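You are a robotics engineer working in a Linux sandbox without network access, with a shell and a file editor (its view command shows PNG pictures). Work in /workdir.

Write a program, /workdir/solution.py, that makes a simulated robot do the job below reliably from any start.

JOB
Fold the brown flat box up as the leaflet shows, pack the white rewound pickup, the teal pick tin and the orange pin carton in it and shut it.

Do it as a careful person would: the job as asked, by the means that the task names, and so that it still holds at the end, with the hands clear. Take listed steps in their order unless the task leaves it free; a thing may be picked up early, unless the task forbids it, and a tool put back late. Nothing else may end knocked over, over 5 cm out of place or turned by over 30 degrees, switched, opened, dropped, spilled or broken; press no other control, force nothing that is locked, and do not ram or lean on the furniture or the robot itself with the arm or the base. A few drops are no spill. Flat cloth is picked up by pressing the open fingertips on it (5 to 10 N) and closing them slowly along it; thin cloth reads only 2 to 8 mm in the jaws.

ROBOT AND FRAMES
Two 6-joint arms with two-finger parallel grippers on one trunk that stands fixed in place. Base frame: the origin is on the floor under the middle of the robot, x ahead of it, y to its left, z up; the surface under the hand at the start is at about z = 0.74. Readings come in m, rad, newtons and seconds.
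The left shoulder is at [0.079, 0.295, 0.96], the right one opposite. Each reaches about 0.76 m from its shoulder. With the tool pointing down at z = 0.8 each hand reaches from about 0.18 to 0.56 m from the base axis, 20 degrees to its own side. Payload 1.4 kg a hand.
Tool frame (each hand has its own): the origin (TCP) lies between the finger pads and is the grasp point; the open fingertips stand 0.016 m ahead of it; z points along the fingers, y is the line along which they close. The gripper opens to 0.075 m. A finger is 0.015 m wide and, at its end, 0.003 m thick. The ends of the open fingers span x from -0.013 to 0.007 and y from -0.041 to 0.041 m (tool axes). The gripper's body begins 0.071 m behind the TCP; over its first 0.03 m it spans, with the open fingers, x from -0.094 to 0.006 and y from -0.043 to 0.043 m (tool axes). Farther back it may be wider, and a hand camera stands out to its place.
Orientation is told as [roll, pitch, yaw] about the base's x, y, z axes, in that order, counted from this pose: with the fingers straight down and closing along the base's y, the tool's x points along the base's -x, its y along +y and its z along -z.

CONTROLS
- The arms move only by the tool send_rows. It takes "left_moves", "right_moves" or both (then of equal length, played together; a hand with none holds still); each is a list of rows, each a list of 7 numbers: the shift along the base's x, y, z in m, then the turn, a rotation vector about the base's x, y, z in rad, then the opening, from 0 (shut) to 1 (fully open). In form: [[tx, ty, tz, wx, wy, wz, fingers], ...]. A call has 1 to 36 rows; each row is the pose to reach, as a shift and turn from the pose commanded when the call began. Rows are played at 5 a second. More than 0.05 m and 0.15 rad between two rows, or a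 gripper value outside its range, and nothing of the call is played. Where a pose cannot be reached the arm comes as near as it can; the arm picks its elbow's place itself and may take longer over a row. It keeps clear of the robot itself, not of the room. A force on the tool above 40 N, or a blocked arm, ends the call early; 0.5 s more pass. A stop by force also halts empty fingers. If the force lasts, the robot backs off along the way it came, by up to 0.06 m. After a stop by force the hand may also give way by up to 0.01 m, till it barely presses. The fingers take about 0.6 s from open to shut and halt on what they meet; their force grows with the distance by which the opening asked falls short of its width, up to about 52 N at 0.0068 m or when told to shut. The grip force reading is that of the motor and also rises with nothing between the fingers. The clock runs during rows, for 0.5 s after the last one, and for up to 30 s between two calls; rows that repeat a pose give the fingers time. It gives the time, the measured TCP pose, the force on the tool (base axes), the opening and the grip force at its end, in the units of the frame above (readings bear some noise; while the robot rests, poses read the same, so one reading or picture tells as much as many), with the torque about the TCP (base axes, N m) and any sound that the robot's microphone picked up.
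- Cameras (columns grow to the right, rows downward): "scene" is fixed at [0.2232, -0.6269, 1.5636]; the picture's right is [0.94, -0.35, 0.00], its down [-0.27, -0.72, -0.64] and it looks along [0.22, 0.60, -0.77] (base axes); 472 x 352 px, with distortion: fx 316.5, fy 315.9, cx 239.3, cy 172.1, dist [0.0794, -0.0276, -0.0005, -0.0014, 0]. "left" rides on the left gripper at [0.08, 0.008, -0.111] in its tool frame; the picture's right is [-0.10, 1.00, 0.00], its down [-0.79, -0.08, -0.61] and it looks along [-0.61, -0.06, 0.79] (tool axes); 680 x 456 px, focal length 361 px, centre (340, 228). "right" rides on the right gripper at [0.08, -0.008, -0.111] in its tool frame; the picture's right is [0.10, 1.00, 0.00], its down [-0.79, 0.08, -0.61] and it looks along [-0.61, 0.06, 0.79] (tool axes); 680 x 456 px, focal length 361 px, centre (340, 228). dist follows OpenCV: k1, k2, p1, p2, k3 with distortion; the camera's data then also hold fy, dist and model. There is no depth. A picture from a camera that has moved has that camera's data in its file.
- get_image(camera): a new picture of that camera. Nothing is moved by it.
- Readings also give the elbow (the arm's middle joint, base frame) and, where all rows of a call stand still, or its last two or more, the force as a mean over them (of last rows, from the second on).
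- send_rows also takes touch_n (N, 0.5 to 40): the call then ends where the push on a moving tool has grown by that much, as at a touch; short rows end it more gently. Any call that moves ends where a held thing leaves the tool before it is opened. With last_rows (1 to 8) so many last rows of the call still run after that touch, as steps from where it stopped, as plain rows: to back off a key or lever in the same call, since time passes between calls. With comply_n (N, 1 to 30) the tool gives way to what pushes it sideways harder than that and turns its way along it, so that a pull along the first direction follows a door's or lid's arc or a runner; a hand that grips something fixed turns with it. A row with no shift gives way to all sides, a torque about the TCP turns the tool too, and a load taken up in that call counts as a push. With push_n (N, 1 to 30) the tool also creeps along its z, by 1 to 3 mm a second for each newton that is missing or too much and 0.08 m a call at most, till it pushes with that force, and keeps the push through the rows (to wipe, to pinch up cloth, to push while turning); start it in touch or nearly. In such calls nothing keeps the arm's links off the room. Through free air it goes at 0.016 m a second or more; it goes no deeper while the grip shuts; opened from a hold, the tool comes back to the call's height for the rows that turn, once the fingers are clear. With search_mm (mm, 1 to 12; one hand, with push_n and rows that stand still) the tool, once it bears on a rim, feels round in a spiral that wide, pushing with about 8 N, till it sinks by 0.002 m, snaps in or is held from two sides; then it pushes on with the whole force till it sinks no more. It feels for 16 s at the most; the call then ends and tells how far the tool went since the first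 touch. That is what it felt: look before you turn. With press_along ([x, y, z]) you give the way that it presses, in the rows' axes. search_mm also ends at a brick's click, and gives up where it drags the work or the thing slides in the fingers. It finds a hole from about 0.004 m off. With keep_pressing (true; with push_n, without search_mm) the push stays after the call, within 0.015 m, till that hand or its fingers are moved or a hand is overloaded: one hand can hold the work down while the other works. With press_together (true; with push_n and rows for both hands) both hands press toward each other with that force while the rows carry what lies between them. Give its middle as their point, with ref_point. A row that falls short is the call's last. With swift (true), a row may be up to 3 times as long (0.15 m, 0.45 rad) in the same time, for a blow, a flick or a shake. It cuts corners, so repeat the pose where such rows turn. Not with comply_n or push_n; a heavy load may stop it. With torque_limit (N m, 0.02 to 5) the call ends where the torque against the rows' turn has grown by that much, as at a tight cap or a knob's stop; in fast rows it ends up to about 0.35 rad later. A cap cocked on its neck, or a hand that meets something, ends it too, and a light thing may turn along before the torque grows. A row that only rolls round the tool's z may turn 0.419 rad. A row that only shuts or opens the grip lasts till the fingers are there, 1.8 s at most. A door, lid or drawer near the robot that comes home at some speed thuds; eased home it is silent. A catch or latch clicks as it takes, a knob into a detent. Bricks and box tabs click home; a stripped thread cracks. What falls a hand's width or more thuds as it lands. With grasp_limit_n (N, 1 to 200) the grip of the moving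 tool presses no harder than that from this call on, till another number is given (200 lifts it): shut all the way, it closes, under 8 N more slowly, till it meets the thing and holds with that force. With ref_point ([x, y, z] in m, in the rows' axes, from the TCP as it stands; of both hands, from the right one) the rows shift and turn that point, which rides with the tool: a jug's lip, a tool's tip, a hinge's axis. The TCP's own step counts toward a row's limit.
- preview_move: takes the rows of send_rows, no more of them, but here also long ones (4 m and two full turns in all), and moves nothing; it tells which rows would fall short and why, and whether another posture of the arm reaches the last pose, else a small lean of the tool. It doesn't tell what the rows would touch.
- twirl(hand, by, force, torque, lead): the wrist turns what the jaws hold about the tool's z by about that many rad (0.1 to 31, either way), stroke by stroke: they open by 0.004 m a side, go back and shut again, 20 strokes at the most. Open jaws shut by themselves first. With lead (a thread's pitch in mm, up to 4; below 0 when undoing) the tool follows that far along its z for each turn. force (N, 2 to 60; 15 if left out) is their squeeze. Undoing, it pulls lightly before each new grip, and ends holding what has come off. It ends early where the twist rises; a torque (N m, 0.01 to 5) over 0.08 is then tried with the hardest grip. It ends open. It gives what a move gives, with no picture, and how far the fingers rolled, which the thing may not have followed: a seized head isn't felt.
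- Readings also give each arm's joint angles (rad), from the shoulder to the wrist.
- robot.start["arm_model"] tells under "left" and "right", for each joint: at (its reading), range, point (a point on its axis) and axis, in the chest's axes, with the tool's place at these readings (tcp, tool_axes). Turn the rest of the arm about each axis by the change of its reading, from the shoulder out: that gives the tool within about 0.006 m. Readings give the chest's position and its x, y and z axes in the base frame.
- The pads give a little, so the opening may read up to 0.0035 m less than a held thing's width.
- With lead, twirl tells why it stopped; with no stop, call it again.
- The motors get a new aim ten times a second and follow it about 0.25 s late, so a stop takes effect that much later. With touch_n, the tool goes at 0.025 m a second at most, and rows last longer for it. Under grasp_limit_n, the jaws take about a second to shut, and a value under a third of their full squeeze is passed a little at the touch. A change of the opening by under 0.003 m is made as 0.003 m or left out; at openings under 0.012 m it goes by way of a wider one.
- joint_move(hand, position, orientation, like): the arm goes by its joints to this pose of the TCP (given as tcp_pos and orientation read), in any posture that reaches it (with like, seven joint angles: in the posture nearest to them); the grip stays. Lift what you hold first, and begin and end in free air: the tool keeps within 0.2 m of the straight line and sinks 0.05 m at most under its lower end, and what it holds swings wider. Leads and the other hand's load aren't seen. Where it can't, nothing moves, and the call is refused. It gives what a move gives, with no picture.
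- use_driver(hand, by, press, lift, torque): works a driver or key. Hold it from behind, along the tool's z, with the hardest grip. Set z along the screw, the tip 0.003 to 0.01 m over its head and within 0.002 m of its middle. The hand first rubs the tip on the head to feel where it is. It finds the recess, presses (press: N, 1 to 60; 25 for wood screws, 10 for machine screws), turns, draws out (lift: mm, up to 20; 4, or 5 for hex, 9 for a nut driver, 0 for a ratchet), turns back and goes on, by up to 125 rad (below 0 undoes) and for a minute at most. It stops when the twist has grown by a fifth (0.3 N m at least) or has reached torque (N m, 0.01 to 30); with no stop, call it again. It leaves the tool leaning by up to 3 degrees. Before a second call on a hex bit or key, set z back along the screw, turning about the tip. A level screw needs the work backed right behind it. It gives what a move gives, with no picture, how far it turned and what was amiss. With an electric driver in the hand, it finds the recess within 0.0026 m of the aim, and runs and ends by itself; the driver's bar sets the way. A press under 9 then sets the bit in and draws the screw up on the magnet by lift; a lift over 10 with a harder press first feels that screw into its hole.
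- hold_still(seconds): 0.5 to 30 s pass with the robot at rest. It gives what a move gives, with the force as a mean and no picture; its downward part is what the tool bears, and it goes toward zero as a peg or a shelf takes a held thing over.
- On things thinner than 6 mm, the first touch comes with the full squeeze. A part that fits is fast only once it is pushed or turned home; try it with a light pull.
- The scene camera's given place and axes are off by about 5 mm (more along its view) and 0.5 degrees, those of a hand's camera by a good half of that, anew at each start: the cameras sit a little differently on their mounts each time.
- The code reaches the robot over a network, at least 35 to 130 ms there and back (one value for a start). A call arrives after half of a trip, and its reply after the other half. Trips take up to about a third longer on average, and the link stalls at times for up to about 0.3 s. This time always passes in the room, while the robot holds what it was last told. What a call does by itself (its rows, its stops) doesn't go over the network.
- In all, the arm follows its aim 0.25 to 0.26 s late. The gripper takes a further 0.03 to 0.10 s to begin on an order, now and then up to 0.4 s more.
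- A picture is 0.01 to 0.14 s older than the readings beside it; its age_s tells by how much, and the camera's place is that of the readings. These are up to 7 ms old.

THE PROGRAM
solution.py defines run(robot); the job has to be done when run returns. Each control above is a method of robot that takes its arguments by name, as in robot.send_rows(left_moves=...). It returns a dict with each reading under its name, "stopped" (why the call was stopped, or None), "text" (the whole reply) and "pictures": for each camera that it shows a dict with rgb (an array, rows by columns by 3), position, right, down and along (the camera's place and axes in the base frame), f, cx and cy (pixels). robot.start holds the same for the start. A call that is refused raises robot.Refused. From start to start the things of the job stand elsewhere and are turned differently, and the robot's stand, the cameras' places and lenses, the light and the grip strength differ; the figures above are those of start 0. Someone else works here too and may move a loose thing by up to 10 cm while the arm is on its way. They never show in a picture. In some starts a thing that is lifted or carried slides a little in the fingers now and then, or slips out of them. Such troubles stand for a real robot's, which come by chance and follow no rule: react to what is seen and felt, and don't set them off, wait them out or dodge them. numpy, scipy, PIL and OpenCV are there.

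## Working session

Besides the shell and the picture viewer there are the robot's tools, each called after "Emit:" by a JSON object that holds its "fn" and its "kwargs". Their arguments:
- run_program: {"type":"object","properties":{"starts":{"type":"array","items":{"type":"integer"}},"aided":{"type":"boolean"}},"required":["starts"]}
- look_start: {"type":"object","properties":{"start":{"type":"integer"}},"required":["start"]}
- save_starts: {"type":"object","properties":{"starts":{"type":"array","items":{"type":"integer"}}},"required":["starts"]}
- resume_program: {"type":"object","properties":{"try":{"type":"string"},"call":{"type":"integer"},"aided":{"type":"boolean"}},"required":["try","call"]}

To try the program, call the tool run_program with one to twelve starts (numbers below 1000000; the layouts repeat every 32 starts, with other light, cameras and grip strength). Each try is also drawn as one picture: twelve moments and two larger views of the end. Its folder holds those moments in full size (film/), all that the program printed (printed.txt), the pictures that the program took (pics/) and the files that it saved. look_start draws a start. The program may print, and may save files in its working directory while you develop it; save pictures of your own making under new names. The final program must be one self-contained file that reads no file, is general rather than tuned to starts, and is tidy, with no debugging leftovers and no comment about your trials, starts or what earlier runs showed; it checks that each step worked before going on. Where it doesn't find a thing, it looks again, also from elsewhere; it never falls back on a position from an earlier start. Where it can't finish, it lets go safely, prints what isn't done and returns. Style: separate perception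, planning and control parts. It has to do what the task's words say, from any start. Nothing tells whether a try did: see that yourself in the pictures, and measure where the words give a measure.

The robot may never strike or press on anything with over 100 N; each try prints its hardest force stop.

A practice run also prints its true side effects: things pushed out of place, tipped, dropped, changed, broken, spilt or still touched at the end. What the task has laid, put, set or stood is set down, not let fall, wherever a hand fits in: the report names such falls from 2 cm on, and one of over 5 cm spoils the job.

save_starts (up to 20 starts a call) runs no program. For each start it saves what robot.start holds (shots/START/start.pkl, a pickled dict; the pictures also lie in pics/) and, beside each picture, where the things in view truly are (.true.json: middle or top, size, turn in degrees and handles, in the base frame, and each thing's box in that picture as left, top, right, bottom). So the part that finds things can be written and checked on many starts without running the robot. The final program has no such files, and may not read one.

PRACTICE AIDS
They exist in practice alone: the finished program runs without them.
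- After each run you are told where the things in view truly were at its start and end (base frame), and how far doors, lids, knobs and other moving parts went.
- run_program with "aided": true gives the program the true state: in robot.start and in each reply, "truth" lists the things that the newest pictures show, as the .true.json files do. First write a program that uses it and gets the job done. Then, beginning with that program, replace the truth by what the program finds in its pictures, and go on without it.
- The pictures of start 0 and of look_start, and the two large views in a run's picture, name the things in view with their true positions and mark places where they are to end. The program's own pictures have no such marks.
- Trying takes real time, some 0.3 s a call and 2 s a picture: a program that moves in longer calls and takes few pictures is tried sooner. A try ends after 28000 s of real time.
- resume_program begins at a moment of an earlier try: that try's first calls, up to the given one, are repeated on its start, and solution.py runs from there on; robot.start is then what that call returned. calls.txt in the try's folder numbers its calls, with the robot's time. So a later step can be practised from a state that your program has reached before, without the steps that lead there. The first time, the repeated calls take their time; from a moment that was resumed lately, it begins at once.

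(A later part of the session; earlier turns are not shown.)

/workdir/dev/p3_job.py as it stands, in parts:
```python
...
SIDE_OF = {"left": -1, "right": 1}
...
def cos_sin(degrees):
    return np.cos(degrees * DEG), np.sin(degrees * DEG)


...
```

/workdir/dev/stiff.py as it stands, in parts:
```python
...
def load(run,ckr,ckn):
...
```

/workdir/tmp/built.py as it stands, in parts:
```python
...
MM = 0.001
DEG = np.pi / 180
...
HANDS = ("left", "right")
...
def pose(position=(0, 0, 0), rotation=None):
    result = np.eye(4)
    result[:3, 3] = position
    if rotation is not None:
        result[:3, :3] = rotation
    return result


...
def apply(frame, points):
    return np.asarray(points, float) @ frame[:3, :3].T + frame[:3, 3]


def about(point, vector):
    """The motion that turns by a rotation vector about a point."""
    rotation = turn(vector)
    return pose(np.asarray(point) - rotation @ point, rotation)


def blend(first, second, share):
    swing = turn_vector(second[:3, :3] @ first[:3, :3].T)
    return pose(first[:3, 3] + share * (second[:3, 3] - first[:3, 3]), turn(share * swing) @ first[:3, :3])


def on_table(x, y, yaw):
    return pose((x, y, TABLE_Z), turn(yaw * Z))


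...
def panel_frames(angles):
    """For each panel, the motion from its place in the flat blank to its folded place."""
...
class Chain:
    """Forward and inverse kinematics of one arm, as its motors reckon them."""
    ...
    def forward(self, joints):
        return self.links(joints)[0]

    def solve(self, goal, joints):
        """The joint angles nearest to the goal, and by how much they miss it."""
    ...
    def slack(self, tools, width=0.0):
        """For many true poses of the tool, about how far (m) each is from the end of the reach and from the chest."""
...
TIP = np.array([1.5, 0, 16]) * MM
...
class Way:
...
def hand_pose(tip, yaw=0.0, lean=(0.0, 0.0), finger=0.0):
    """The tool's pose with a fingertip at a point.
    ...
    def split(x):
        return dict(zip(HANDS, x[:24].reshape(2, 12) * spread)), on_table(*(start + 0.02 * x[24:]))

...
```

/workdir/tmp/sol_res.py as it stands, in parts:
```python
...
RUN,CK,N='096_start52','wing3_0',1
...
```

View /workdir/runs/099_start110/film.png

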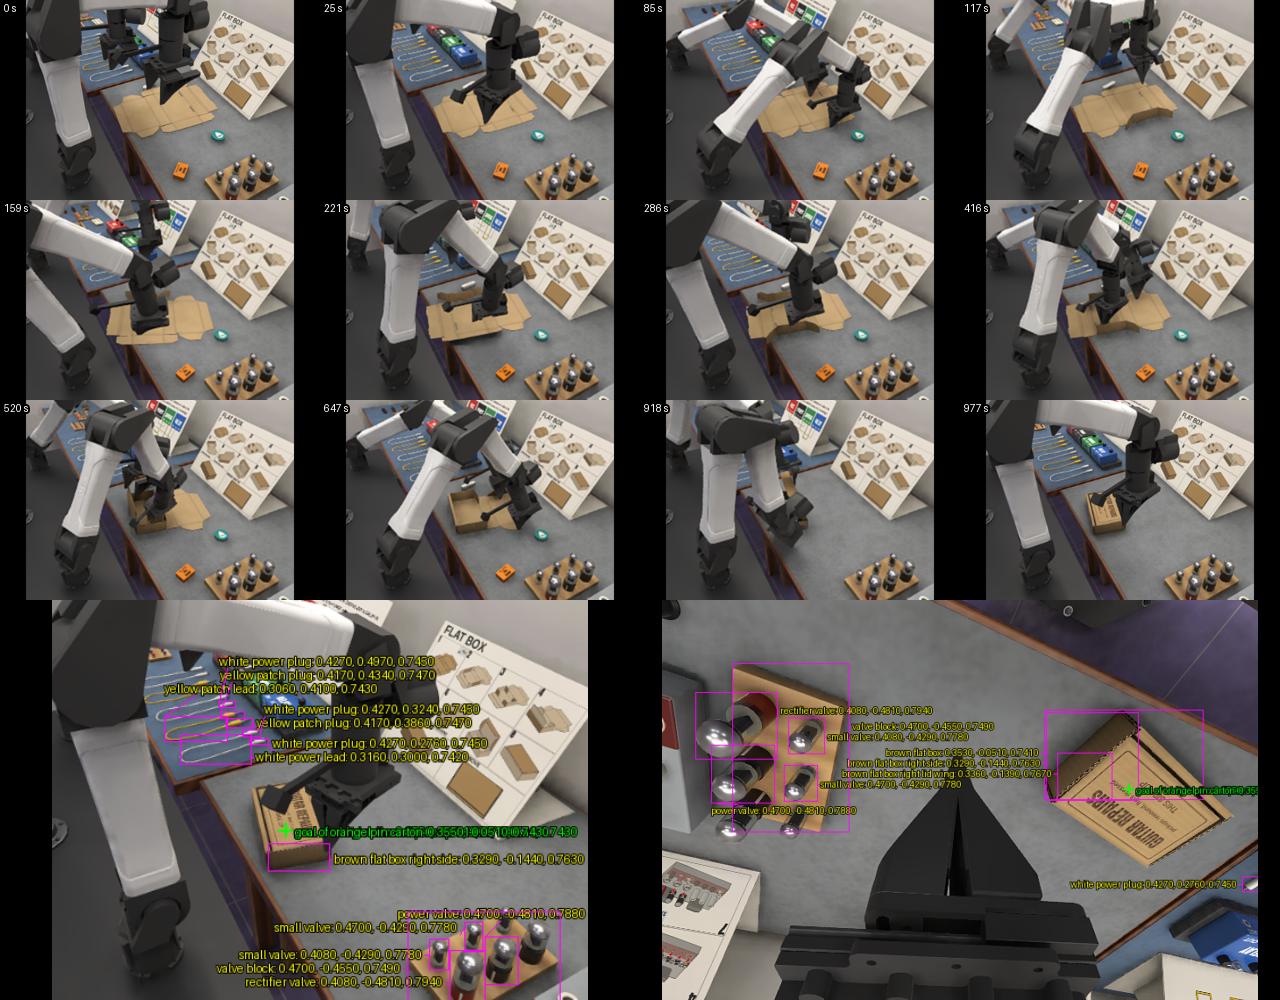

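```bash
cd /workdir && cat > tmp/ends.py <<'EOF'
import sys,glob,cv2,numpy as np
run=sys.argv[1]; out=sys.argv[2]
dirs=sorted(glob.glob(f'/workdir/runs/{run}_start*'),key=lambda d:int(d.split('start')[-1]))
ims=[]
for d in dirs:
    pics=sorted(glob.glob(d+'/pics/*.png'))
    for f in (pics[-2],pics[-1]):
        im=cv2.imread(f)[::-1,::-1]
        im=cv2.resize(im,(425,285),interpolation=cv2.INTER_AREA)
        cv2.putText(im,d.split('/')[-1]+' '+f.split('/')[-1][:-4],(3,14),0,0.5,(0,255,255),1); ims.append(im)
while len(ims)%4: ims.append(ims[0]*0)
cv2.imwrite(out,np.vstack([np.hstack(ims[i:i+4]) for i in range(0,len(ims),4)]))
EOF
python3 tmp/ends.py 099 tmp/m.png; ls runs/099_start97/pics | tail -5
```

```text
372_left.png
375_left.json
375_left.png
396_left.json
396_left.png
```

View /workdir/tmp/m.png

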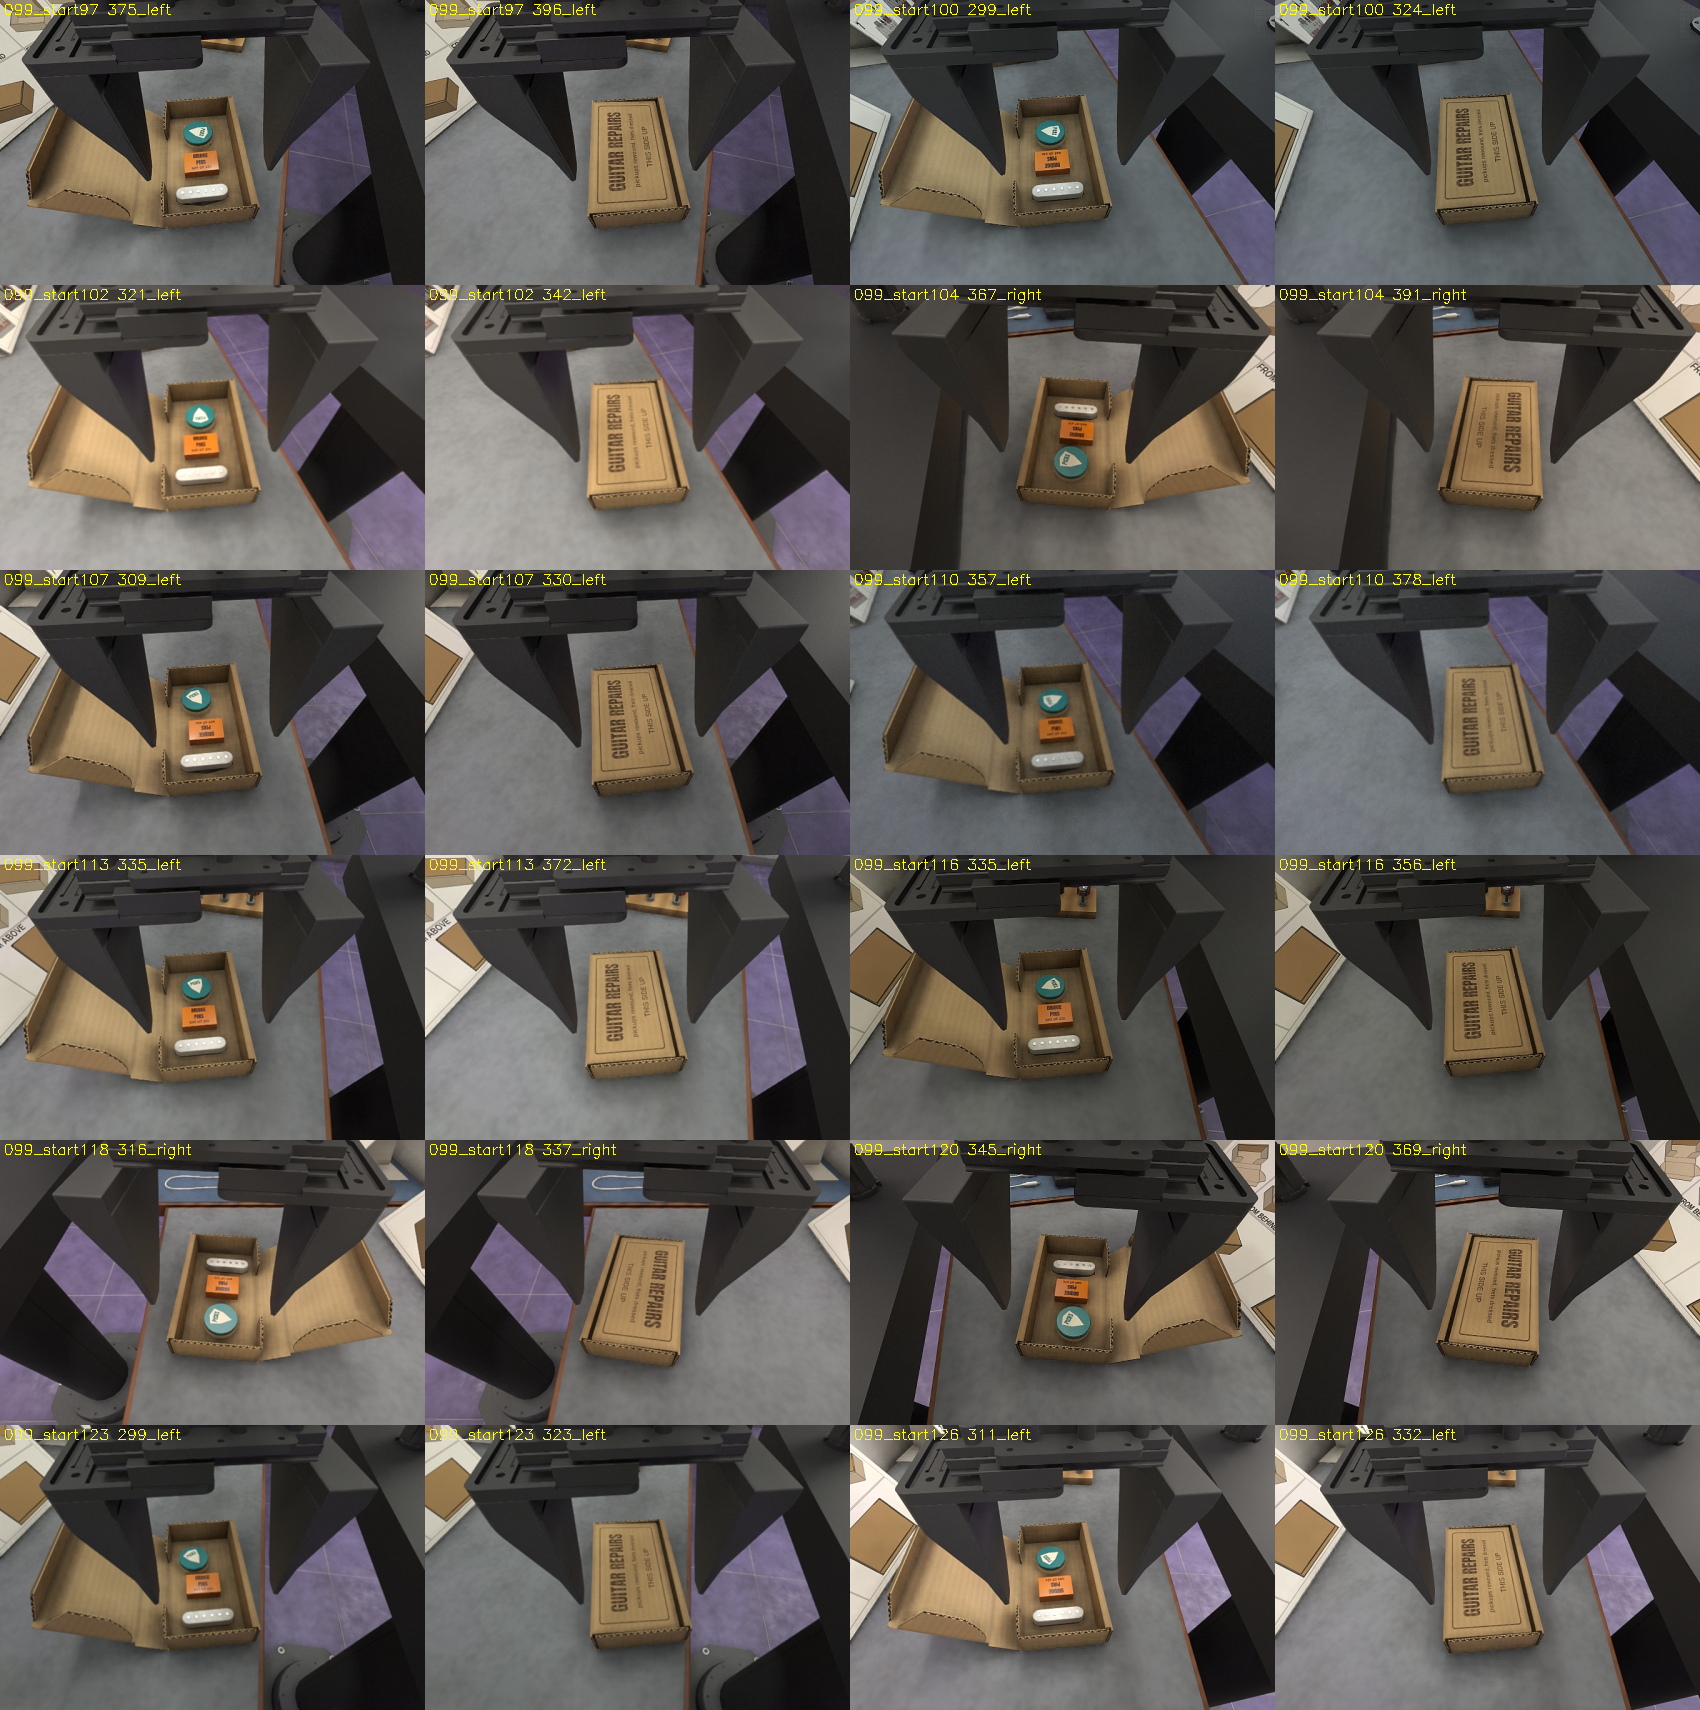

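```bash
cd /workdir && cat > tmp/leaf.py <<'EOF'
import cv2,glob,numpy as np
best=[]
for f in glob.glob('runs/099_start1[01]*/pics/*.png')+glob.glob('shots/*/pics/*_scene.png')[:3]:
    im=cv2.imread(f).astype(int)
    w=((im.min(2)>170)&(im.max(2)-im.min(2)<35)).mean()
    best.append((w,f))
best.sort(reverse=True); print(best[:8])
ims=[cv2.imread(f)[::-1,::-1] for w,f in best[:4]]
cv2.imwrite('tmp/m.png',np.vstack([np.hstack(ims[:2]),np.hstack(ims[2:])]))
im=cv2.imread('runs/099_start110/film/00_0s.png'); print(im.shape)
EOF
python3 tmp/leaf.py; ls tmp/*.png | head -40; ls *.png 2>/dev/null
```

```text
[(np.float64(0.2061284187211094), 'shots/23/pics/000_scene.png'), (np.float64(0.19296513867488443), 'runs/099_start118/pics/000_scene.png'), (np.float64(0.1714235843605547), 'runs/099_start113/pics/000_scene.png'), (np.float64(0.1424922600619195), 'runs/099_start102/pics/308_left.png'), (np.float64(0.1375999742002064), 'runs/099_start104/pics/217_left.png'), (np.float64(0.13483617131062953), 'runs/099_start110/pics/023_right.png'), (np.float64(0.13373968008255935), 'runs/099_start104/pics/235_left.png'), (np.float64(0.1181437048503612), 'runs/099_start104/pics/280_left.png')]
tmp/a.png
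tmp/a0.png
tmp/a1.png
tmp/a2.png
tmp/a3.png
tmp/body.png
tmp/f.png
tmp/l0.png
tmp/m.png
tmp/m2.png
tmp/m_scene0.png
tmp/m_scene1.png
tmp/s0.png
tmp/sc12.png
tmp/sc20.png
tmp/sc30.png
tmp/sc4.png
tmp/sc5.png
tmp/sc8.png
tmp/top0.png
tmp/top1.png
tmp/w1.pngTraceback (most recent call last):
  File "/workdir/tmp/leaf.py", line 9, in <module>
    cv2.imwrite('tmp/m.png',np.vstack([np.hstack(ims[:2]),np.hstack(ims[2:])]))
                                                          ~~~~~~~~~^^^^^^^^^
    return _nx.concatenate(arrs, 1, dtype=dtype, casting=casting)
           ~~~~~~~~~~~~~~~^^^^^^^^^^^^^^^^^^^^^^^^^^^^^^^^^^^^^^^
ValueError: all the input array dimensions except for the concatenation axis must match exactly, but along dimension 0, the array at index 0 has size 352 and the array at index 1 has size 456
```

View /workdir/tmp/m.png

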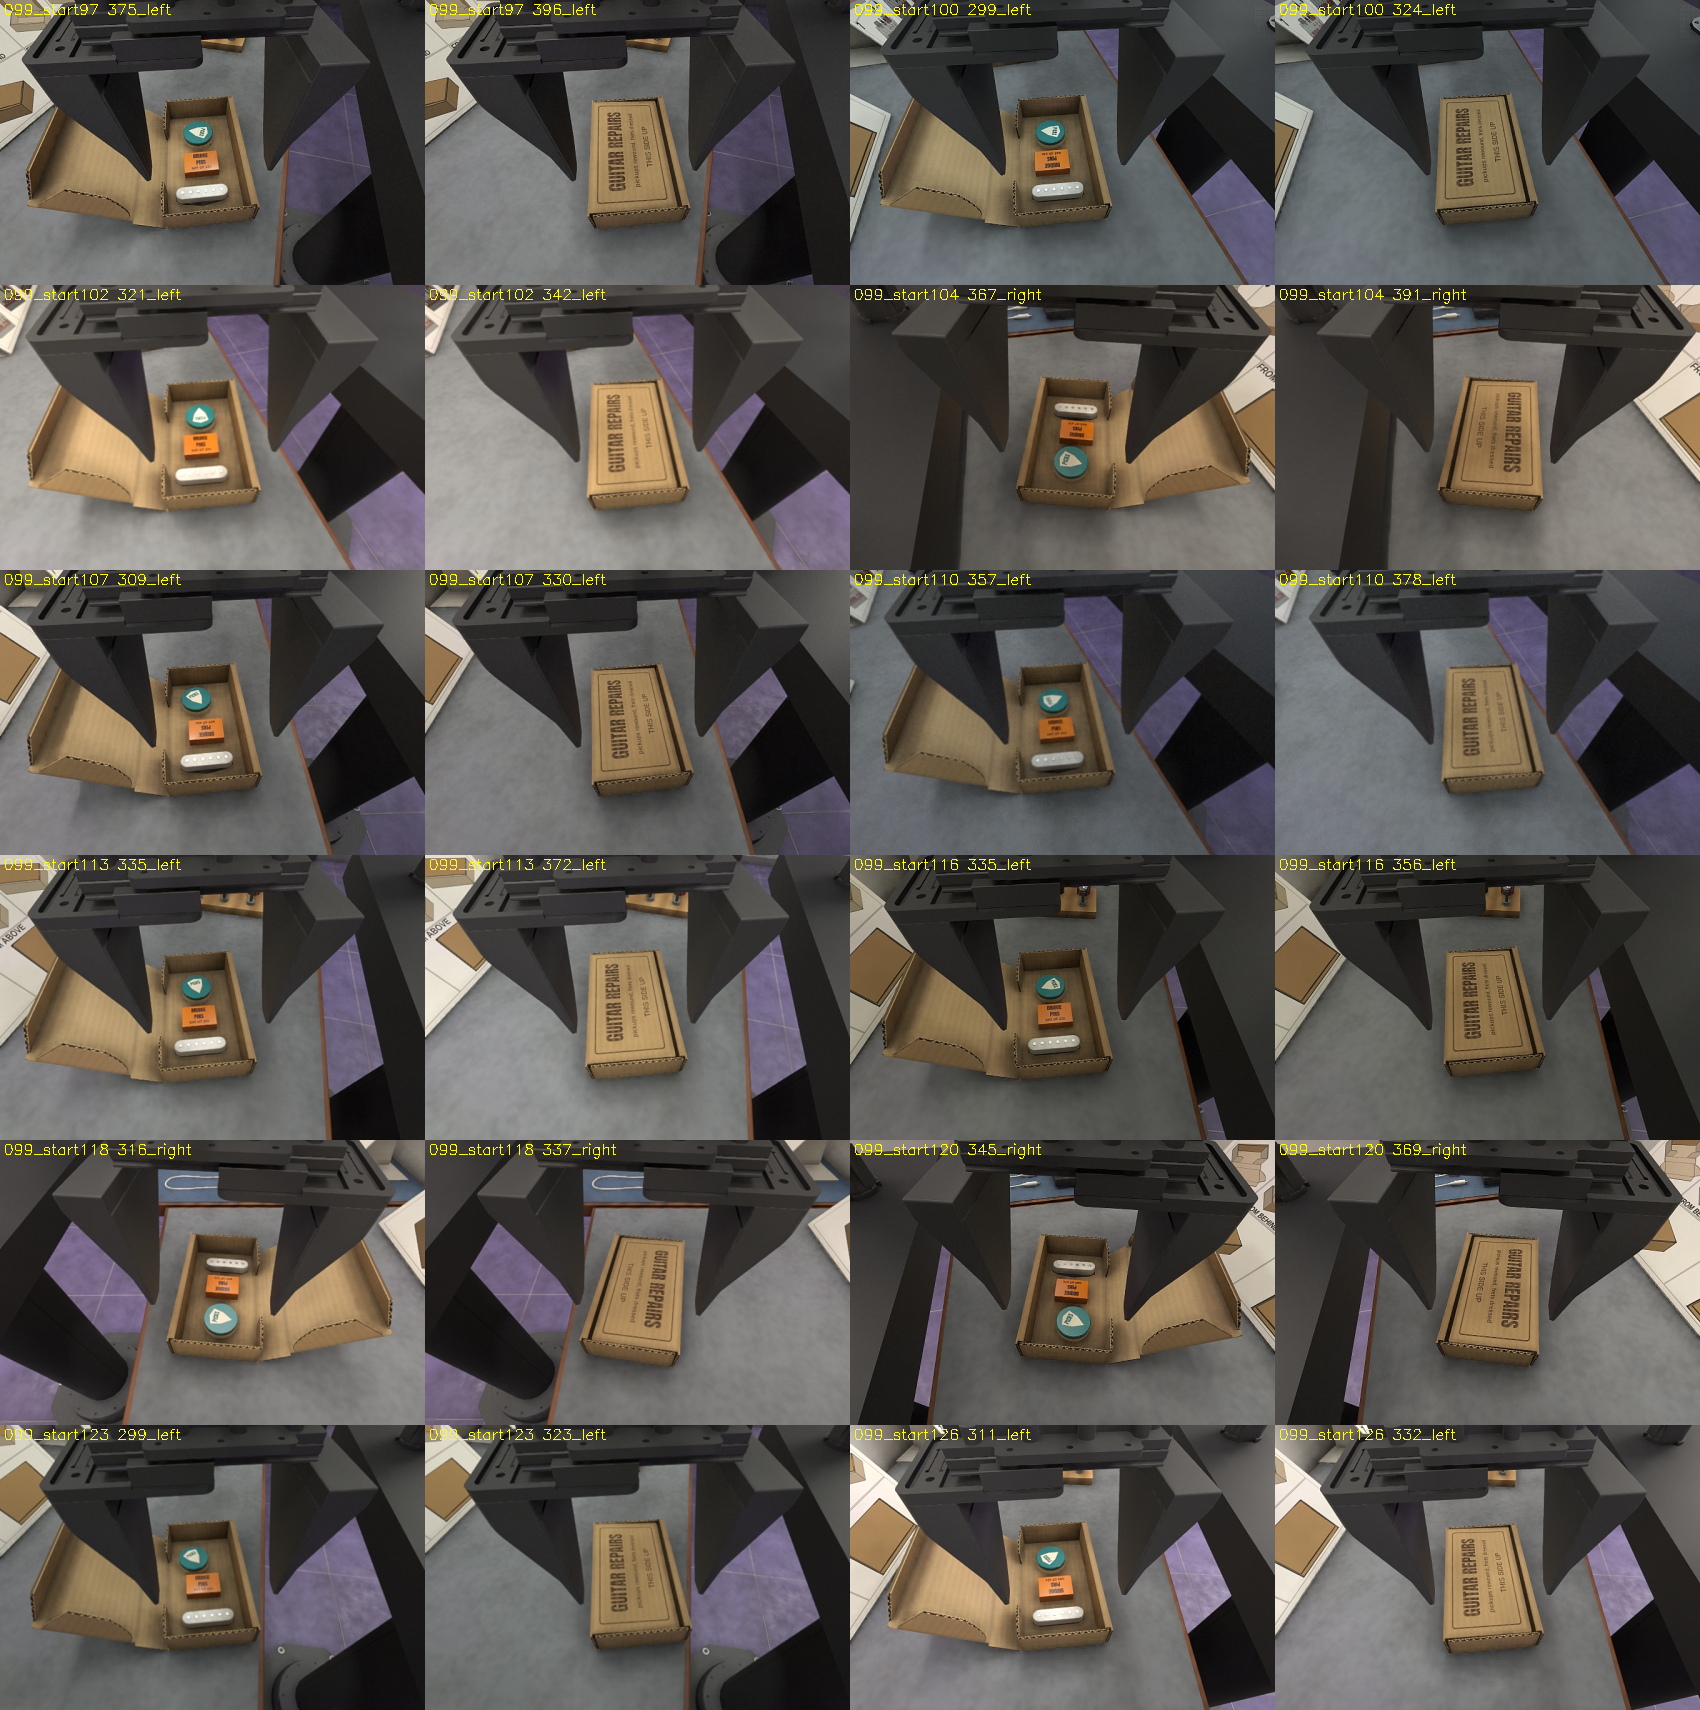

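```bash
cd /workdir && python3 -c "
import cv2
im=cv2.imread('runs/099_start118/pics/000_scene.png')[0:240,230:472]
cv2.imwrite('tmp/l1.png',cv2.resize(im,None,fx=3.5,fy=3.5,interpolation=cv2.INTER_CUBIC))"
```

```text
(no output)
```

View /workdir/tmp/l1.png

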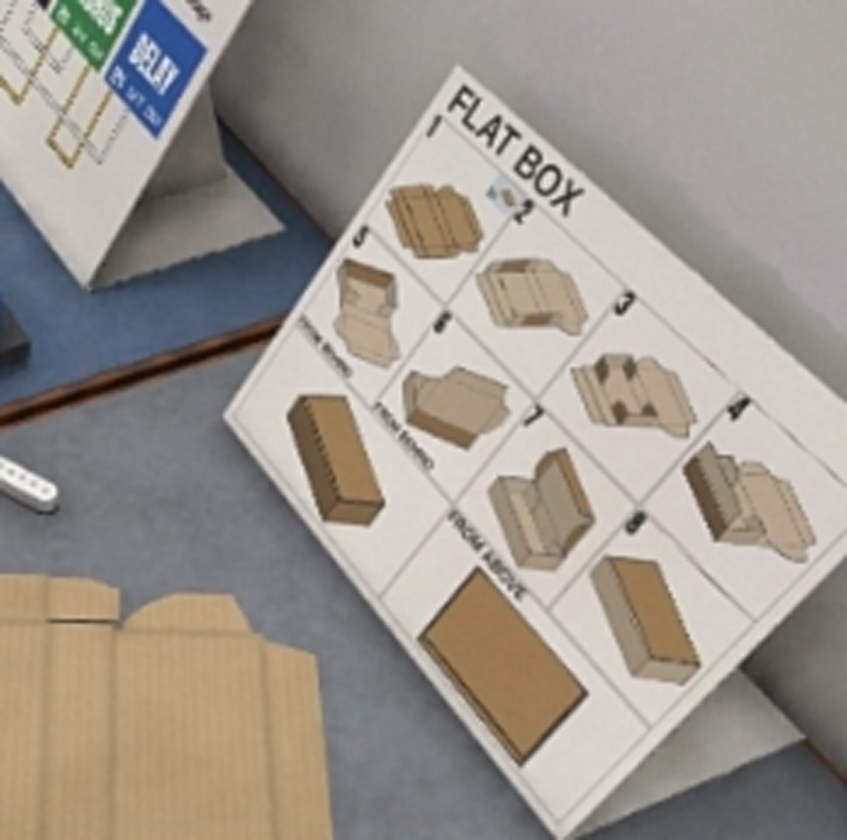

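```bash
cd /workdir
cat dev/fake.py; cat dev/clear.py; cat tmp/sol_res.py; cat runs/096_start46/cks.txt | tr '\n' ' '; cat runs/096_start40/cks.txt | tr '\n' ' '; cat tmp/short.sh tmp/sh2.sh
```

```text
"""offline robot that tracks its aims perfectly; checks reach and clearances"""
from synth import *
import p4_run
class FakeRig(Rig):
    def __init__(s,start):
        s.arms={h:Arm(start,h) for h in HANDS}; s.heard=[]; s.t=0; s.worst={}; s.reply={'stopped':None}; s.job=None
        for a in s.arms.values(): a.aim=a.tool
    def wait(s,seconds=.5): s.t+=seconds
    def look(s,c): return None
    def settle(s,*h): pass
    def send(s,orders,grip):
        n=len(next(iter(orders.values()))); s.t+=n*.2+.7; j=s.job
        if grip==22: s.heard=['click click']
        if j: lay=j.layout; bp=box_points(j.angles,4); tree=cKDTree(apply(j.box,bp))
        for i in range(n):
            for h,o in orders.items():
                a=s.arms[h]; told,way=o[i]
                if np.linalg.norm(told[:3,3]-a.told[:3,3])>.05: s.worst['ROW']=-1
                if np.linalg.norm(turn_vector(told[:3,:3]@a.told[:3,:3].T))>.15: s.worst['TURN']=-1
                a.joints=a.order_for(way,a.joints)[1]; a.told=told; a.aim=way.pose; a.grip=way.width/OPENING; a.effort=way.effort; a.width=max(way.width,.001) if grip!=18 else s.job.w
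                s.low(h[0]+'sl',a.chain.slack(way.pose,way.width)*1000+8)
                if j:
                    P=hand_points(a.width); s.low(h[0]+'room',lay.room(way.pose[None],P)[0]*1000+6)
                    s.low(h[0]+'body',tree.query(apply(way.pose,P[P[:,2]<-.045]),distance_upper_bound=.03)[0].min()*1000)
            P={h:apply(a.aim,hand_points(a.grip*OPENING)) for h,a in s.arms.items()}
            s.low('hands',cKDTree(P['left']).query(P['right'],distance_upper_bound=.03)[0].min()*1000)
        return None,n-1
    def low(s,k,v): s.worst[k]=min(s.worst.get(k,99),v)
def fakejob(k):
    st=pickle.load(open(f'/workdir/shots/{k}/start.pkl','rb')); lay,B=synth(k)
    class J(p4_run.Job):
        def __init__(s): s.rig=FakeRig(st); s.chains=lay.chains; s.box=B; s.angles={}; s.lines=[]; s.table=lay.table; s.items={n:tpose(L[k][f]) for n,f in FULL.items()}; s.packed={}; s.latched=s.lid_creased=False; s.tried=defaultdict(list); s.stages=[]
        def survey(s): s.rig.move(**{h:[parked(h)] for h in HANDS}); s.rig.worst={}; s.rig.t=40; s.rig.job=s
        def inspect(s,hand,step,doubts=None): s.rig.fly({hand:box_view(s.chains[hand],hand,s.box,p4_run.VIEWS[step])}); s.note('view '+step,hand)
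        def plan_packing(s,name): r=super().plan_packing(name); s.w=r[2]; return r
        def meet_edge(s,h,p,hold): s.touch_mat(h,p,hold); s.rig.move(**{h:[p.sliding(0,0,p.press,9),p.sliding(0,0,p.press,3)]})
        def withdraw(s): raise GiveUp('setback '+s.out.getvalue().splitlines()[-1])
        def spot(s,*a): return True
        def ck(s,n): s.note(n); s.lines.append('\n   '+n) if s.lines and s.lines[-1][0]!='\n' else 0
        def carry(s,goal,hand): s.lines.append(f'>{hand[0]}{fmt(goal)}'); super().carry(goal,hand)
        def note(s,tag,*h):
            bad={k:round(v) for k,v in s.rig.worst.items() if v<8}; s.rig.worst={}
            if tag in('picked','over','lifted','turned','down') or tag[:5]=='drawn': bad={k:v for k,v in bad.items() if k[1:] not in('room','body')}
            if bad: s.lines.append(f'{tag}/{h[0][0] if h else ""}{bad}'.replace("'",''))
    return J()
if __name__=='__main__':
    import io,contextlib
    p4_run.sight=lambda *a:[]
    for k in map(int,sys.argv[1:]):
        j=fakejob(k)
        j.out=io.StringIO()
        with contextlib.redirect_stdout(j.out):
            try:
                j.begin()
                while j.stages: j.next_stage()
            except GiveUp as e: j.lines.append(f'GIVEUP {e} at {j.stages[0]}')
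        print(k,round(j.rig.t),' '.join(l for l in j.lines if l[0]!='\n'),flush=True)
from p3_job import *
from scipy.spatial import cKDTree
def boxpts(lo,hi,st=.005):
    g=[np.linspace(a,b,max(2,int((b-a)/st)+1)) for a,b in zip(lo,hi)]; P=np.stack(np.meshgrid(*g,indexing='ij'),-1)
    m=np.ones(P.shape[:3],bool); m[1:-1,1:-1,1:-1]=False; return P[m]
a=np.arange(0,6.28,.2)
CYL=np.array([[-.044+.034*np.cos(t),.034*np.sin(t),z] for t in a for z in np.arange(-.26,-.10,.008)])
BODY=np.r_[boxpts((-.094,-.055,-.101),(.006,.055,-.071)),CYL,boxpts((-.02,-.015,-.15),(.08,.015,-.125))]
def hand_pts(hand,w):
    c=np.array([.08,.008*(1 if hand=='left' else -1),-.111]); R=turn(-.66*Y)
    cam=boxpts((-.021,-.021,-.023),(.021,.021,.003))@R.T+c
    return np.r_[finger_edges(w),boxpts((-.098,-w/2-.027,-.071),(.007,w/2+.027,-.05)),BODY,cam]
def panel_pts(name):
    o=PANELS[name].outline; lo,hi=o.min(0),o.max(0); g=np.stack(np.meshgrid(np.linspace(lo[0],hi[0],int((hi[0]-lo[0])/.003)+2),np.linspace(lo[1],hi[1],int((hi[1]-lo[1])/.003)+2)),-1).reshape(-1,2)
    c=o.mean(0); g=g[within(c+(o-c)*1.001,g)]; return np.c_[g,0*g[:,0]+.0015]
PP={n:panel_pts(n) for n in PANELS}
def clear(B,angles,ways,skip=()):
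    """ways {hand:Way}; prints clearances mm"""
    P={h:apply(w.pose,hand_pts(h,w.width or 0)) for h,w in ways.items()}; out={}
    T={h:cKDTree(p) for h,p in P.items()}
    if len(P)==2: out['hands']=T['left'].query(P['right'])[0].min()
    F=panel_frames({k:v*DEG for k,v in angles.items()})
    for h in P:
        d={n:T[h].query(apply(B@F[n],PP[n]))[0].min()-.0015 for n in PANELS if (h,n) not in skip}
        n=min(d,key=d.get); out[h[0]+':'+n]=d[n]
        out[h[0]+'z']=P[h][len(finger_edges()):,2].min()-TABLE_Z
    return {k:round(v*1000) for k,v in out.items()}
import sys; sys.path.insert(0,'/workdir/dev')
from h import *
import p4_run
RUN,CK,N='096_start52','wing3_0',1
@main
def run(robot):
    j=devjob(robot,RUN,CK); n=len(j.stages)
    step=CK.rstrip('0123456789_'); hand=open(f'/workdir/runs/{RUN}/log.txt').read()
    while j.stages and len(j.stages)>n-N: j.next_stage()
    print('DONE')
s0 27 side10_0 30 turn 45 side9_0 65 ears8_0 80 ears7_0 103 catch6_0 128 catch6_1 141 catch6_2 154 roll5_0 166 r130 170 wing4_0 184 wing3_0 199 back2_0 214 carton_0 234 tin_0 250 pickup_0 263 shut1_0 279 over 283 s0 27 side10_0 30 side9_0 57 ears8_0 80 ears7_0 113 catch6_0 146 roll5_0 160 r130 164 wing4_0 186 wing4_1 201 wing3_0 213 back2_0 236 carton_0 256 tin_0 272 pickup_0 288 shut1_0 304 over 308 #!/bin/bash
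# usage: short.sh run pattern
f=/workdir/runs/$1/log.txt; [ -f $f ] || f=/workdir/runs/$1/printed.txt
sed -E 's/ (LS|RS)=(89|9[0-3]) / /g; s/ (LS|RS)=(89|9[0-3]) / /g; s/ (lfe|rfe|lbe|rbe)=(8[0-9]|90)\b//g; s/ box\[[^]]*\] -?[0-9]+ t0//' $f | grep -E "${2:-.}" | cut -c1-${3:-170}
#!/bin/bash
# usage: sh2.sh run from-pattern nlines width
sed -n "/$2/,\$p" /workdir/runs/$1/log.txt | head -${3:-30} | sed -E 's/ (LS|RS)=(89|9[0-3]) / /g; s/ (LS|RS)=(89|9[0-3]) / /g; s/ (lfe|rfe|lbe|rbe)=(8[0-9]|90|-4[0-9]|-3[89])\b//g; s/ FW=(89|90)//; s/ box\[[^]]*\] -?[0-9]+ t0//; s/, /,/g; s/tip//g' | cut -c1-${4:-150}
```

```bash
cd /workdir && cat > tmp/wg1.py <<'EOF'
import sys; sys.path.insert(0,'/workdir/dev')
from p3_job import *
import pickle
np.set_printoptions(precision=0,suppress=True,linewidth=200)
st=pickle.load(open('/workdir/shots/0/start.pkl','rb'))
ch={h:Chain(st,h) for h in HANDS}
def tool(hand,back,wing,asl,r=27.5,y=171,over=0):
    side=SIDE_OF[hand]; name=hand+' wing'
    f=panel_frames({'back':back*DEG,name:wing*DEG})[name]
    c,s=cos_sin(asl); a,l=np.array([side*c,-s,0]),-np.array([side*s,c,0])
    R=np.c_[a,np.cross(l,a),l]
    T=f@pose(np.array([side*(92+r),y,1.5])*MM-R@TIP,R)
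    return about(apply(T,TIP),over*DEG*X)@T
boxes=[(.371,.068,-69),(.368,.072,-98),(.359,-.023,-103),(.303,.084,-107),(.385,.053,-84),(.353,-.051,-104),(.38,-.017,-70),(.326,.056,-79),(.407,-.051,-99),(.339,.129,-109),(.39,-.032,-76)]
B=np.array([on_table(x,y,w*DEG) for x,y,w in boxes])
if __name__=='__main__':
  for hand in HANDS:
    print(hand)
    for nm,T in [('b46 w0',tool(hand,46,0,35)),('b46 w25',tool(hand,46,25,35)),('b46 w0 over15',tool(hand,46,0,35,over=15)),('b46 w0 over30',tool(hand,46,0,35,over=30)),('b46 w85',tool(hand,46,85,35))]+[(f'b{b} w{w}',tool(hand,b,w,35)) for b in (60,75,88) for w in (0,90,155)]:
        print(f'{nm:14}',ch[hand].slack(B@T)/MM)
EOF
python3 tmp/wg1.py
```

```text
left
b46 w0         [ -49. -118. -145. -107.  -87. -152.  -40.  -60. -182. -116.  -59.]
b46 w25        [  23.  -76. -103.  -75.  -53. -110.   32.   14. -140.  -81.  -27.]
b46 w0 over15  [  29.  -72.  -96.  -81.  -56. -102.   44.   18. -132.  -87.    0.]
b46 w0 over30  [ 90. -42. -39.  -6.  25. -45.  96.  79. -74. -62.  55.]
b46 w85        [  36.  -33.  -68.    7.  -32.  -79.   16.   40. -112.  -36.  -27.]
b60 w0         [  31.  -80.  -80.  -89.  -63.  -86.   51.   19. -116.  -95.   13.]
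b60 w90        [ 80.  45.   4.  78.  52.  -8.  63.  85. -40.  69.  35.]
b60 w155       [ -88.  -69.  -97.  -33.  -79. -112.  -89.  -56. -147.  -31.  -87.]
b75 w0         [ 93.  -4. -18.   7.  43. -36. 113.  81. -36. -30.  88.]
b75 w90        [123. 129.  91. 132. 123.  78. 105. 116.  45. 136.  98.]
b75 w155       [-15.   5. -54.  40. -27. -55. -82.   1. -76.  54. -77.]
b88 w0         [141.  63.  71.  39. 104.  69. 158. 128.  40.  12. 143.]
b88 w90        [ 85. 113. 114.  77. 108. 111.  92.  62. 121. 108. 104.]
b88 w155       [-23.  61.  27.  74.  17.  11. -44. -11. -38. 108. -38.]
right
b46 w0         [-203.  -64.  -74.   41. -148.  -80. -180. -114.  -90.   24. -166.]
b46 w25        [-160.  -26.    6.   84. -106.    9. -138.  -73.  -49.   50. -124.]
b46 w0 over15  [-153.  -24.   14.   96.  -97.   15. -132.  -64.  -52.   66. -118.]
b46 w0 over30  [-96.  39.  81. 142. -40.  79. -77. -19.  17. 107. -62.]
b46 w85        [-120.  -34.   20.   43.  -85.   30.  -86.  -50.  -30.    3.  -76.]
b60 w0         [-137.   -6.   18.   97.  -82.   18. -116.  -59.  -59.   78. -102.]
b60 w90        [-45.  20.  72.  70. -17.  79.  -8.  18.  38.  36.   1.]
b60 w155       [-142. -103.  -86.  -93. -127.  -86.  -93.  -92.  -79.  -92.  -89.]
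b75 w0         [-57.  73.  86. 144.  -7.  83. -56.  27.  44. 132. -53.]
b75 w90        [ 44.  84. 120.  97.  65. 125.  83.  99. 117.  73.  91.]
b75 w155       [-67. -75. -29. -79. -60. -12. -39. -62. -66. -86. -44.]
b88 w0         [ 19. 138. 137. 123.  72. 133.  29.  97. 106. 146.  44.]
b88 w90        [125.  93.  82.  48. 125.  77. 145.  85. 124.  64. 142.]
b88 w155       [  1. -69. -18. -69. -25. -14.  58.   9.  13. -86.  52.]
```

```bash
cd /workdir && cat > tmp/wg2.py <<'EOF'
import sys; sys.path.insert(0,'/workdir/tmp')
from wg1 import *
def js(hand,T):
    c=ch[hand]; out=[]
    for b in B:
        j=c.solve(hand_pose((.35,.1*-SIDE_OF[hand],.85)),c.home)[0]
        start=c.forward(j)
        for s in np.linspace(0,1,8): j,m=c.solve(blend(start,b@T,s),j)
        out.append(np.r_[j[3:]/DEG,m/MM])
    return np.array(out).T
print(ch['right'].limits/DEG)
for hand in HANDS:
    for nm,T in [('b88 w0',tool(hand,88,0,35)),('b88 w155',tool(hand,88,155,35)),('b102 w155',tool(hand,102,155,35))]:
        print(hand,nm,ch[hand].slack(B@T)/MM); print(js(hand,T))
EOF
python3 tmp/wg2.py
```

```text
[[-148.  173.]
 [ -88.  118.]
 [   2.  175.]
 [ -88.   88.]
 [   2.  178.]
 [-118.  118.]]
left b88 w0 [141.  63.  71.  39. 104.  69. 158. 128.  40.  12. 143.]
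[[  32.   61.   59.   63.   46.   58.   26.   37.   62.   74.   31.]
 [  58.   55.   55.   56.   56.   55.   63.   57.   56.   57.   61.]
 [ -57.  -91.  -80. -100.  -73.  -77.  -43.  -66.  -74. -110.  -49.]
 [   0.    0.    0.    0.    0.    0.    0.    0.    0.    0.    0.]]
left b88 w155 [-23.  61.  27.  74.  17.  11. -44. -11. -38. 108. -38.]
[[ 80.  62.  76.  53.  76.  82.  88.  74.  88.  45.  88.]
 [119. 124. 124. 124. 122. 123. 117. 120. 123. 123. 119.]
 [118.  91.  98.  86. 108. 100. 118. 118. 101.  73. 118.]
 [ 20.   0.   0.   0.   0.   0.  52.   3.  85.   0.  70.]]
left b102 w155 [-62.  45.  25.  59. -10.  18. -82. -49.  18.  97. -64.]
[[ 73.  42.  54.  35.  61.  59.  88.  67.  65.  23.  86.]
 [127. 131. 131. 130. 131. 131. 124. 128. 131. 127. 127.]
 [118.  97. 105.  92. 118. 108. 118. 118. 108.  75. 118.]
 [ 71.   0.   0.   0.   2.   0.  98.  54.   0.   0.  74.]]
right b88 w0 [ 19. 138. 137. 123.  72. 133.  29.  97. 106. 146.  44.]
[[ 73.  33.  34.  18.  53.  35.  75.  49.  45.  19.  69.]
 [ 55.  61.  58.  69.  56.  57.  55.  56.  56.  71.  55.]
 [-84. -49. -58. -31. -69. -62. -95. -71. -69. -26. -91.]
 [  0.   0.   0.   0.   0.   0.   0.   0.   0.   0.   0.]]
right b88 w155 [  1. -69. -18. -69. -25. -14.  58.   9.  13. -86.  52.]
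[[ 85.  88.  83.  88.  88.  78.  64.  82.  80.  88.  66.]
 [124. 119. 119. 114. 123. 120. 124. 122. 122. 117. 124.]
 [ 92. 118. 118. 118. 106. 118.  83. 107. 110. 118.  87.]
 [  0. 100.  13.  91.  45.   7.   0.   0.   0. 147.   0.]]
right b102 w155 [  46.  -61.  -55. -110.   -1.  -51.   73.   -5.  -15. -112.   59.]
[[ 54.  88.  74.  88.  69.  70.  38.  64.  65.  88.  42.]
 [131. 127. 128. 122. 131. 128. 130. 131. 131. 128. 130.]
 [ 97. 118. 118. 118. 115. 118.  87. 117. 118. 118.  92.]
 [  0.  68.  62. 124.   0.  57.   0.   0.   8. 161.   0.]]
```

```bash
cd /workdir && cat > tmp/wg3.py <<'EOF'
import sys; sys.path.insert(0,'/workdir/tmp')
from wg1 import *
yaws=np.arange(-120,-59,5)
print('yaw',yaws)
for hand in ('left',):
  for x,y in ((.30,.08),(.36,.0),(.36,.1),(.41,-.05)):
    B=np.array([on_table(x,y,w*DEG) for w in yaws]); print(hand,x,y)
    for nm,T in [('appr a10 o42',tool(hand,46,0,10,over=42)),('appr a10 o60',tool(hand,46,0,10,over=60)),('appr a35 o60',tool(hand,46,0,35,over=60)),('b88 w0',tool(hand,88,0,35))]+[(f'b{b} a{a} w{w}',tool(hand,b,w,a)) for b,a,w in ((88,35,155),(96,35,155),(96,25,155),(96,45,155),(96,35,130))]:
        print(f'  {nm:14}',np.minimum(ch[hand].slack(B@T)/MM,99))
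EOF
python3 tmp/wg3.py
```

```text
yaw [-120 -115 -110 -105 -100  -95  -90  -85  -80  -75  -70  -65  -60]
left 0.3 0.08
  appr a10 o42   [47. 54. 61. 67. 74. 80. 86. 92. 98. 99. 99. 99. 99.]
  appr a10 o60   [51. 61. 71. 82. 92. 99. 99. 99. 99. 99. 99. 99. 99.]
  appr a35 o60   [13. 24. 36. 47. 59. 70. 82. 94. 99. 99. 99. 99. 92.]
  b88 w0         [12. 23. 34. 46. 58. 71. 84. 98. 99. 99. 99. 89. 71.]
  b88 a35 w155   [ 99.  95.  81.  66.  51.  36.  22.   7.  -7. -21. -34. -47. -60.]
  b96 a35 w155   [ 77.  79.  73.  56.  39.  21.   4. -13. -29. -44. -59. -74. -88.]
  b96 a25 w155   [ 99.  99.  89.  74.  58.  43.  27.  11.  -5. -21. -37. -52. -67.]
  b96 a45 w155   [  57.   61.   54.   34.   14.   -5.  -23.  -40.  -55.  -70.  -83.  -96. -108.]
  b96 a35 w130   [ 51.  49.  48.  47.  47.  48.  49.  50.  44.  24.   4. -14. -32.]
left 0.36 0.0
  appr a10 o42   [-39. -29. -18. -10.   6.  19.  33.  47.  62.  77.  90.  98.  99.]
  appr a10 o60   [42. 52. 62. 73. 84. 95. 99. 99. 99. 99. 99. 99. 99.]
  appr a35 o60   [27. 46. 62. 74. 87. 99. 99. 99. 99. 99. 99. 99. 99.]
  b88 w0         [ 3. 25. 44. 61. 77. 93. 99. 99. 99. 99. 99. 99. 99.]
  b88 a35 w155   [ 64.  62.  53.  43.  34.  25.  12.  -3. -17. -30. -44. -57. -69.]
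  b96 a35 w155   [ 98.  82.  65.  48.  30.  13.  -3. -20. -36. -51. -65. -79. -93.]
  b96 a25 w155   [ 99.  92.  77.  62.  47.  31.  16.  -0. -16. -31. -46. -61. -76.]
  b96 a45 w155   [  89.   69.   49.   29.   10.   -9.  -27.  -43.  -59.  -73.  -87.  -99. -111.]
  b96 a35 w130   [ 99.  98.  96.  95.  95.  95.  76.  57.  38.  18.  -0. -18. -35.]
left 0.36 0.1
  appr a10 o42   [ 0.  9. 17. 27. 37. 48. 60. 70. 78. 85. 92. 98. 99.]
  appr a10 o60   [37. 47. 57. 68. 78. 88. 99. 99. 99. 99. 99. 99. 99.]
  appr a35 o60   [-0. 11. 23. 35. 47. 58. 70. 82. 94. 99. 99. 99. 99.]
  b88 w0         [-2. 10. 21. 33. 45. 58. 71. 85. 99. 99. 99. 99. 99.]
  b88 a35 w155   [ 99.  99.  98.  89.  76.  61.  46.  32.  17.   3. -11. -25. -39.]
  b96 a35 w155   [ 99.  99.  99.  86.  69.  52.  35.  17.   0. -16. -32. -48. -62.]
  b96 a25 w155   [ 99.  99.  99.  98.  84.  68.  53.  37.  22.   6. -10. -26. -41.]
  b96 a45 w155   [ 99.  99.  91.  72.  52.  32.  12.  -7. -25. -42. -57. -72. -85.]
  b96 a35 w130   [99. 98. 96. 95. 95. 96. 97. 99. 80. 60. 41. 21.  2.]
left 0.41 -0.05
  appr a10 o42   [-106.  -95.  -84.  -71.  -59.  -45.  -31.  -16.   -1.   14.   30.   46.   61.]
  appr a10 o60   [-25. -14.  -4.   8.  19.  30.  42.  53.  64.  75.  86.  97.  99.]
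  appr a35 o60   [-34. -15.   5.  25.  45.  65.  86.  99.  99.  99.  99.  99.  99.]
  b88 w0         [-45. -26. -18.  13.  33.  54.  74.  95.  99.  99.  99.  99.  99.]
  b88 a35 w155   [ -3.  -6. -19. -27. -35. -43. -51. -58. -64. -71. -76. -81. -86.]
  b96 a35 w155   [ 46.  41.  36.  31.  26.  14.  -3. -19. -35. -50. -65. -79. -92.]
  b96 a25 w155   [ 36.  36.  35.  34.  33.  30.  14.  -1. -17. -32. -47. -62. -76.]
  b96 a45 w155   [  52.   43.   33.   24.    7.  -16.  -42.  -71.  -81.  -89.  -96. -102. -109.]
  b96 a35 w130   [ 99.  99.  98.  94.  89.  83.  76.  58.  39.  20.   2. -16. -33.]
```

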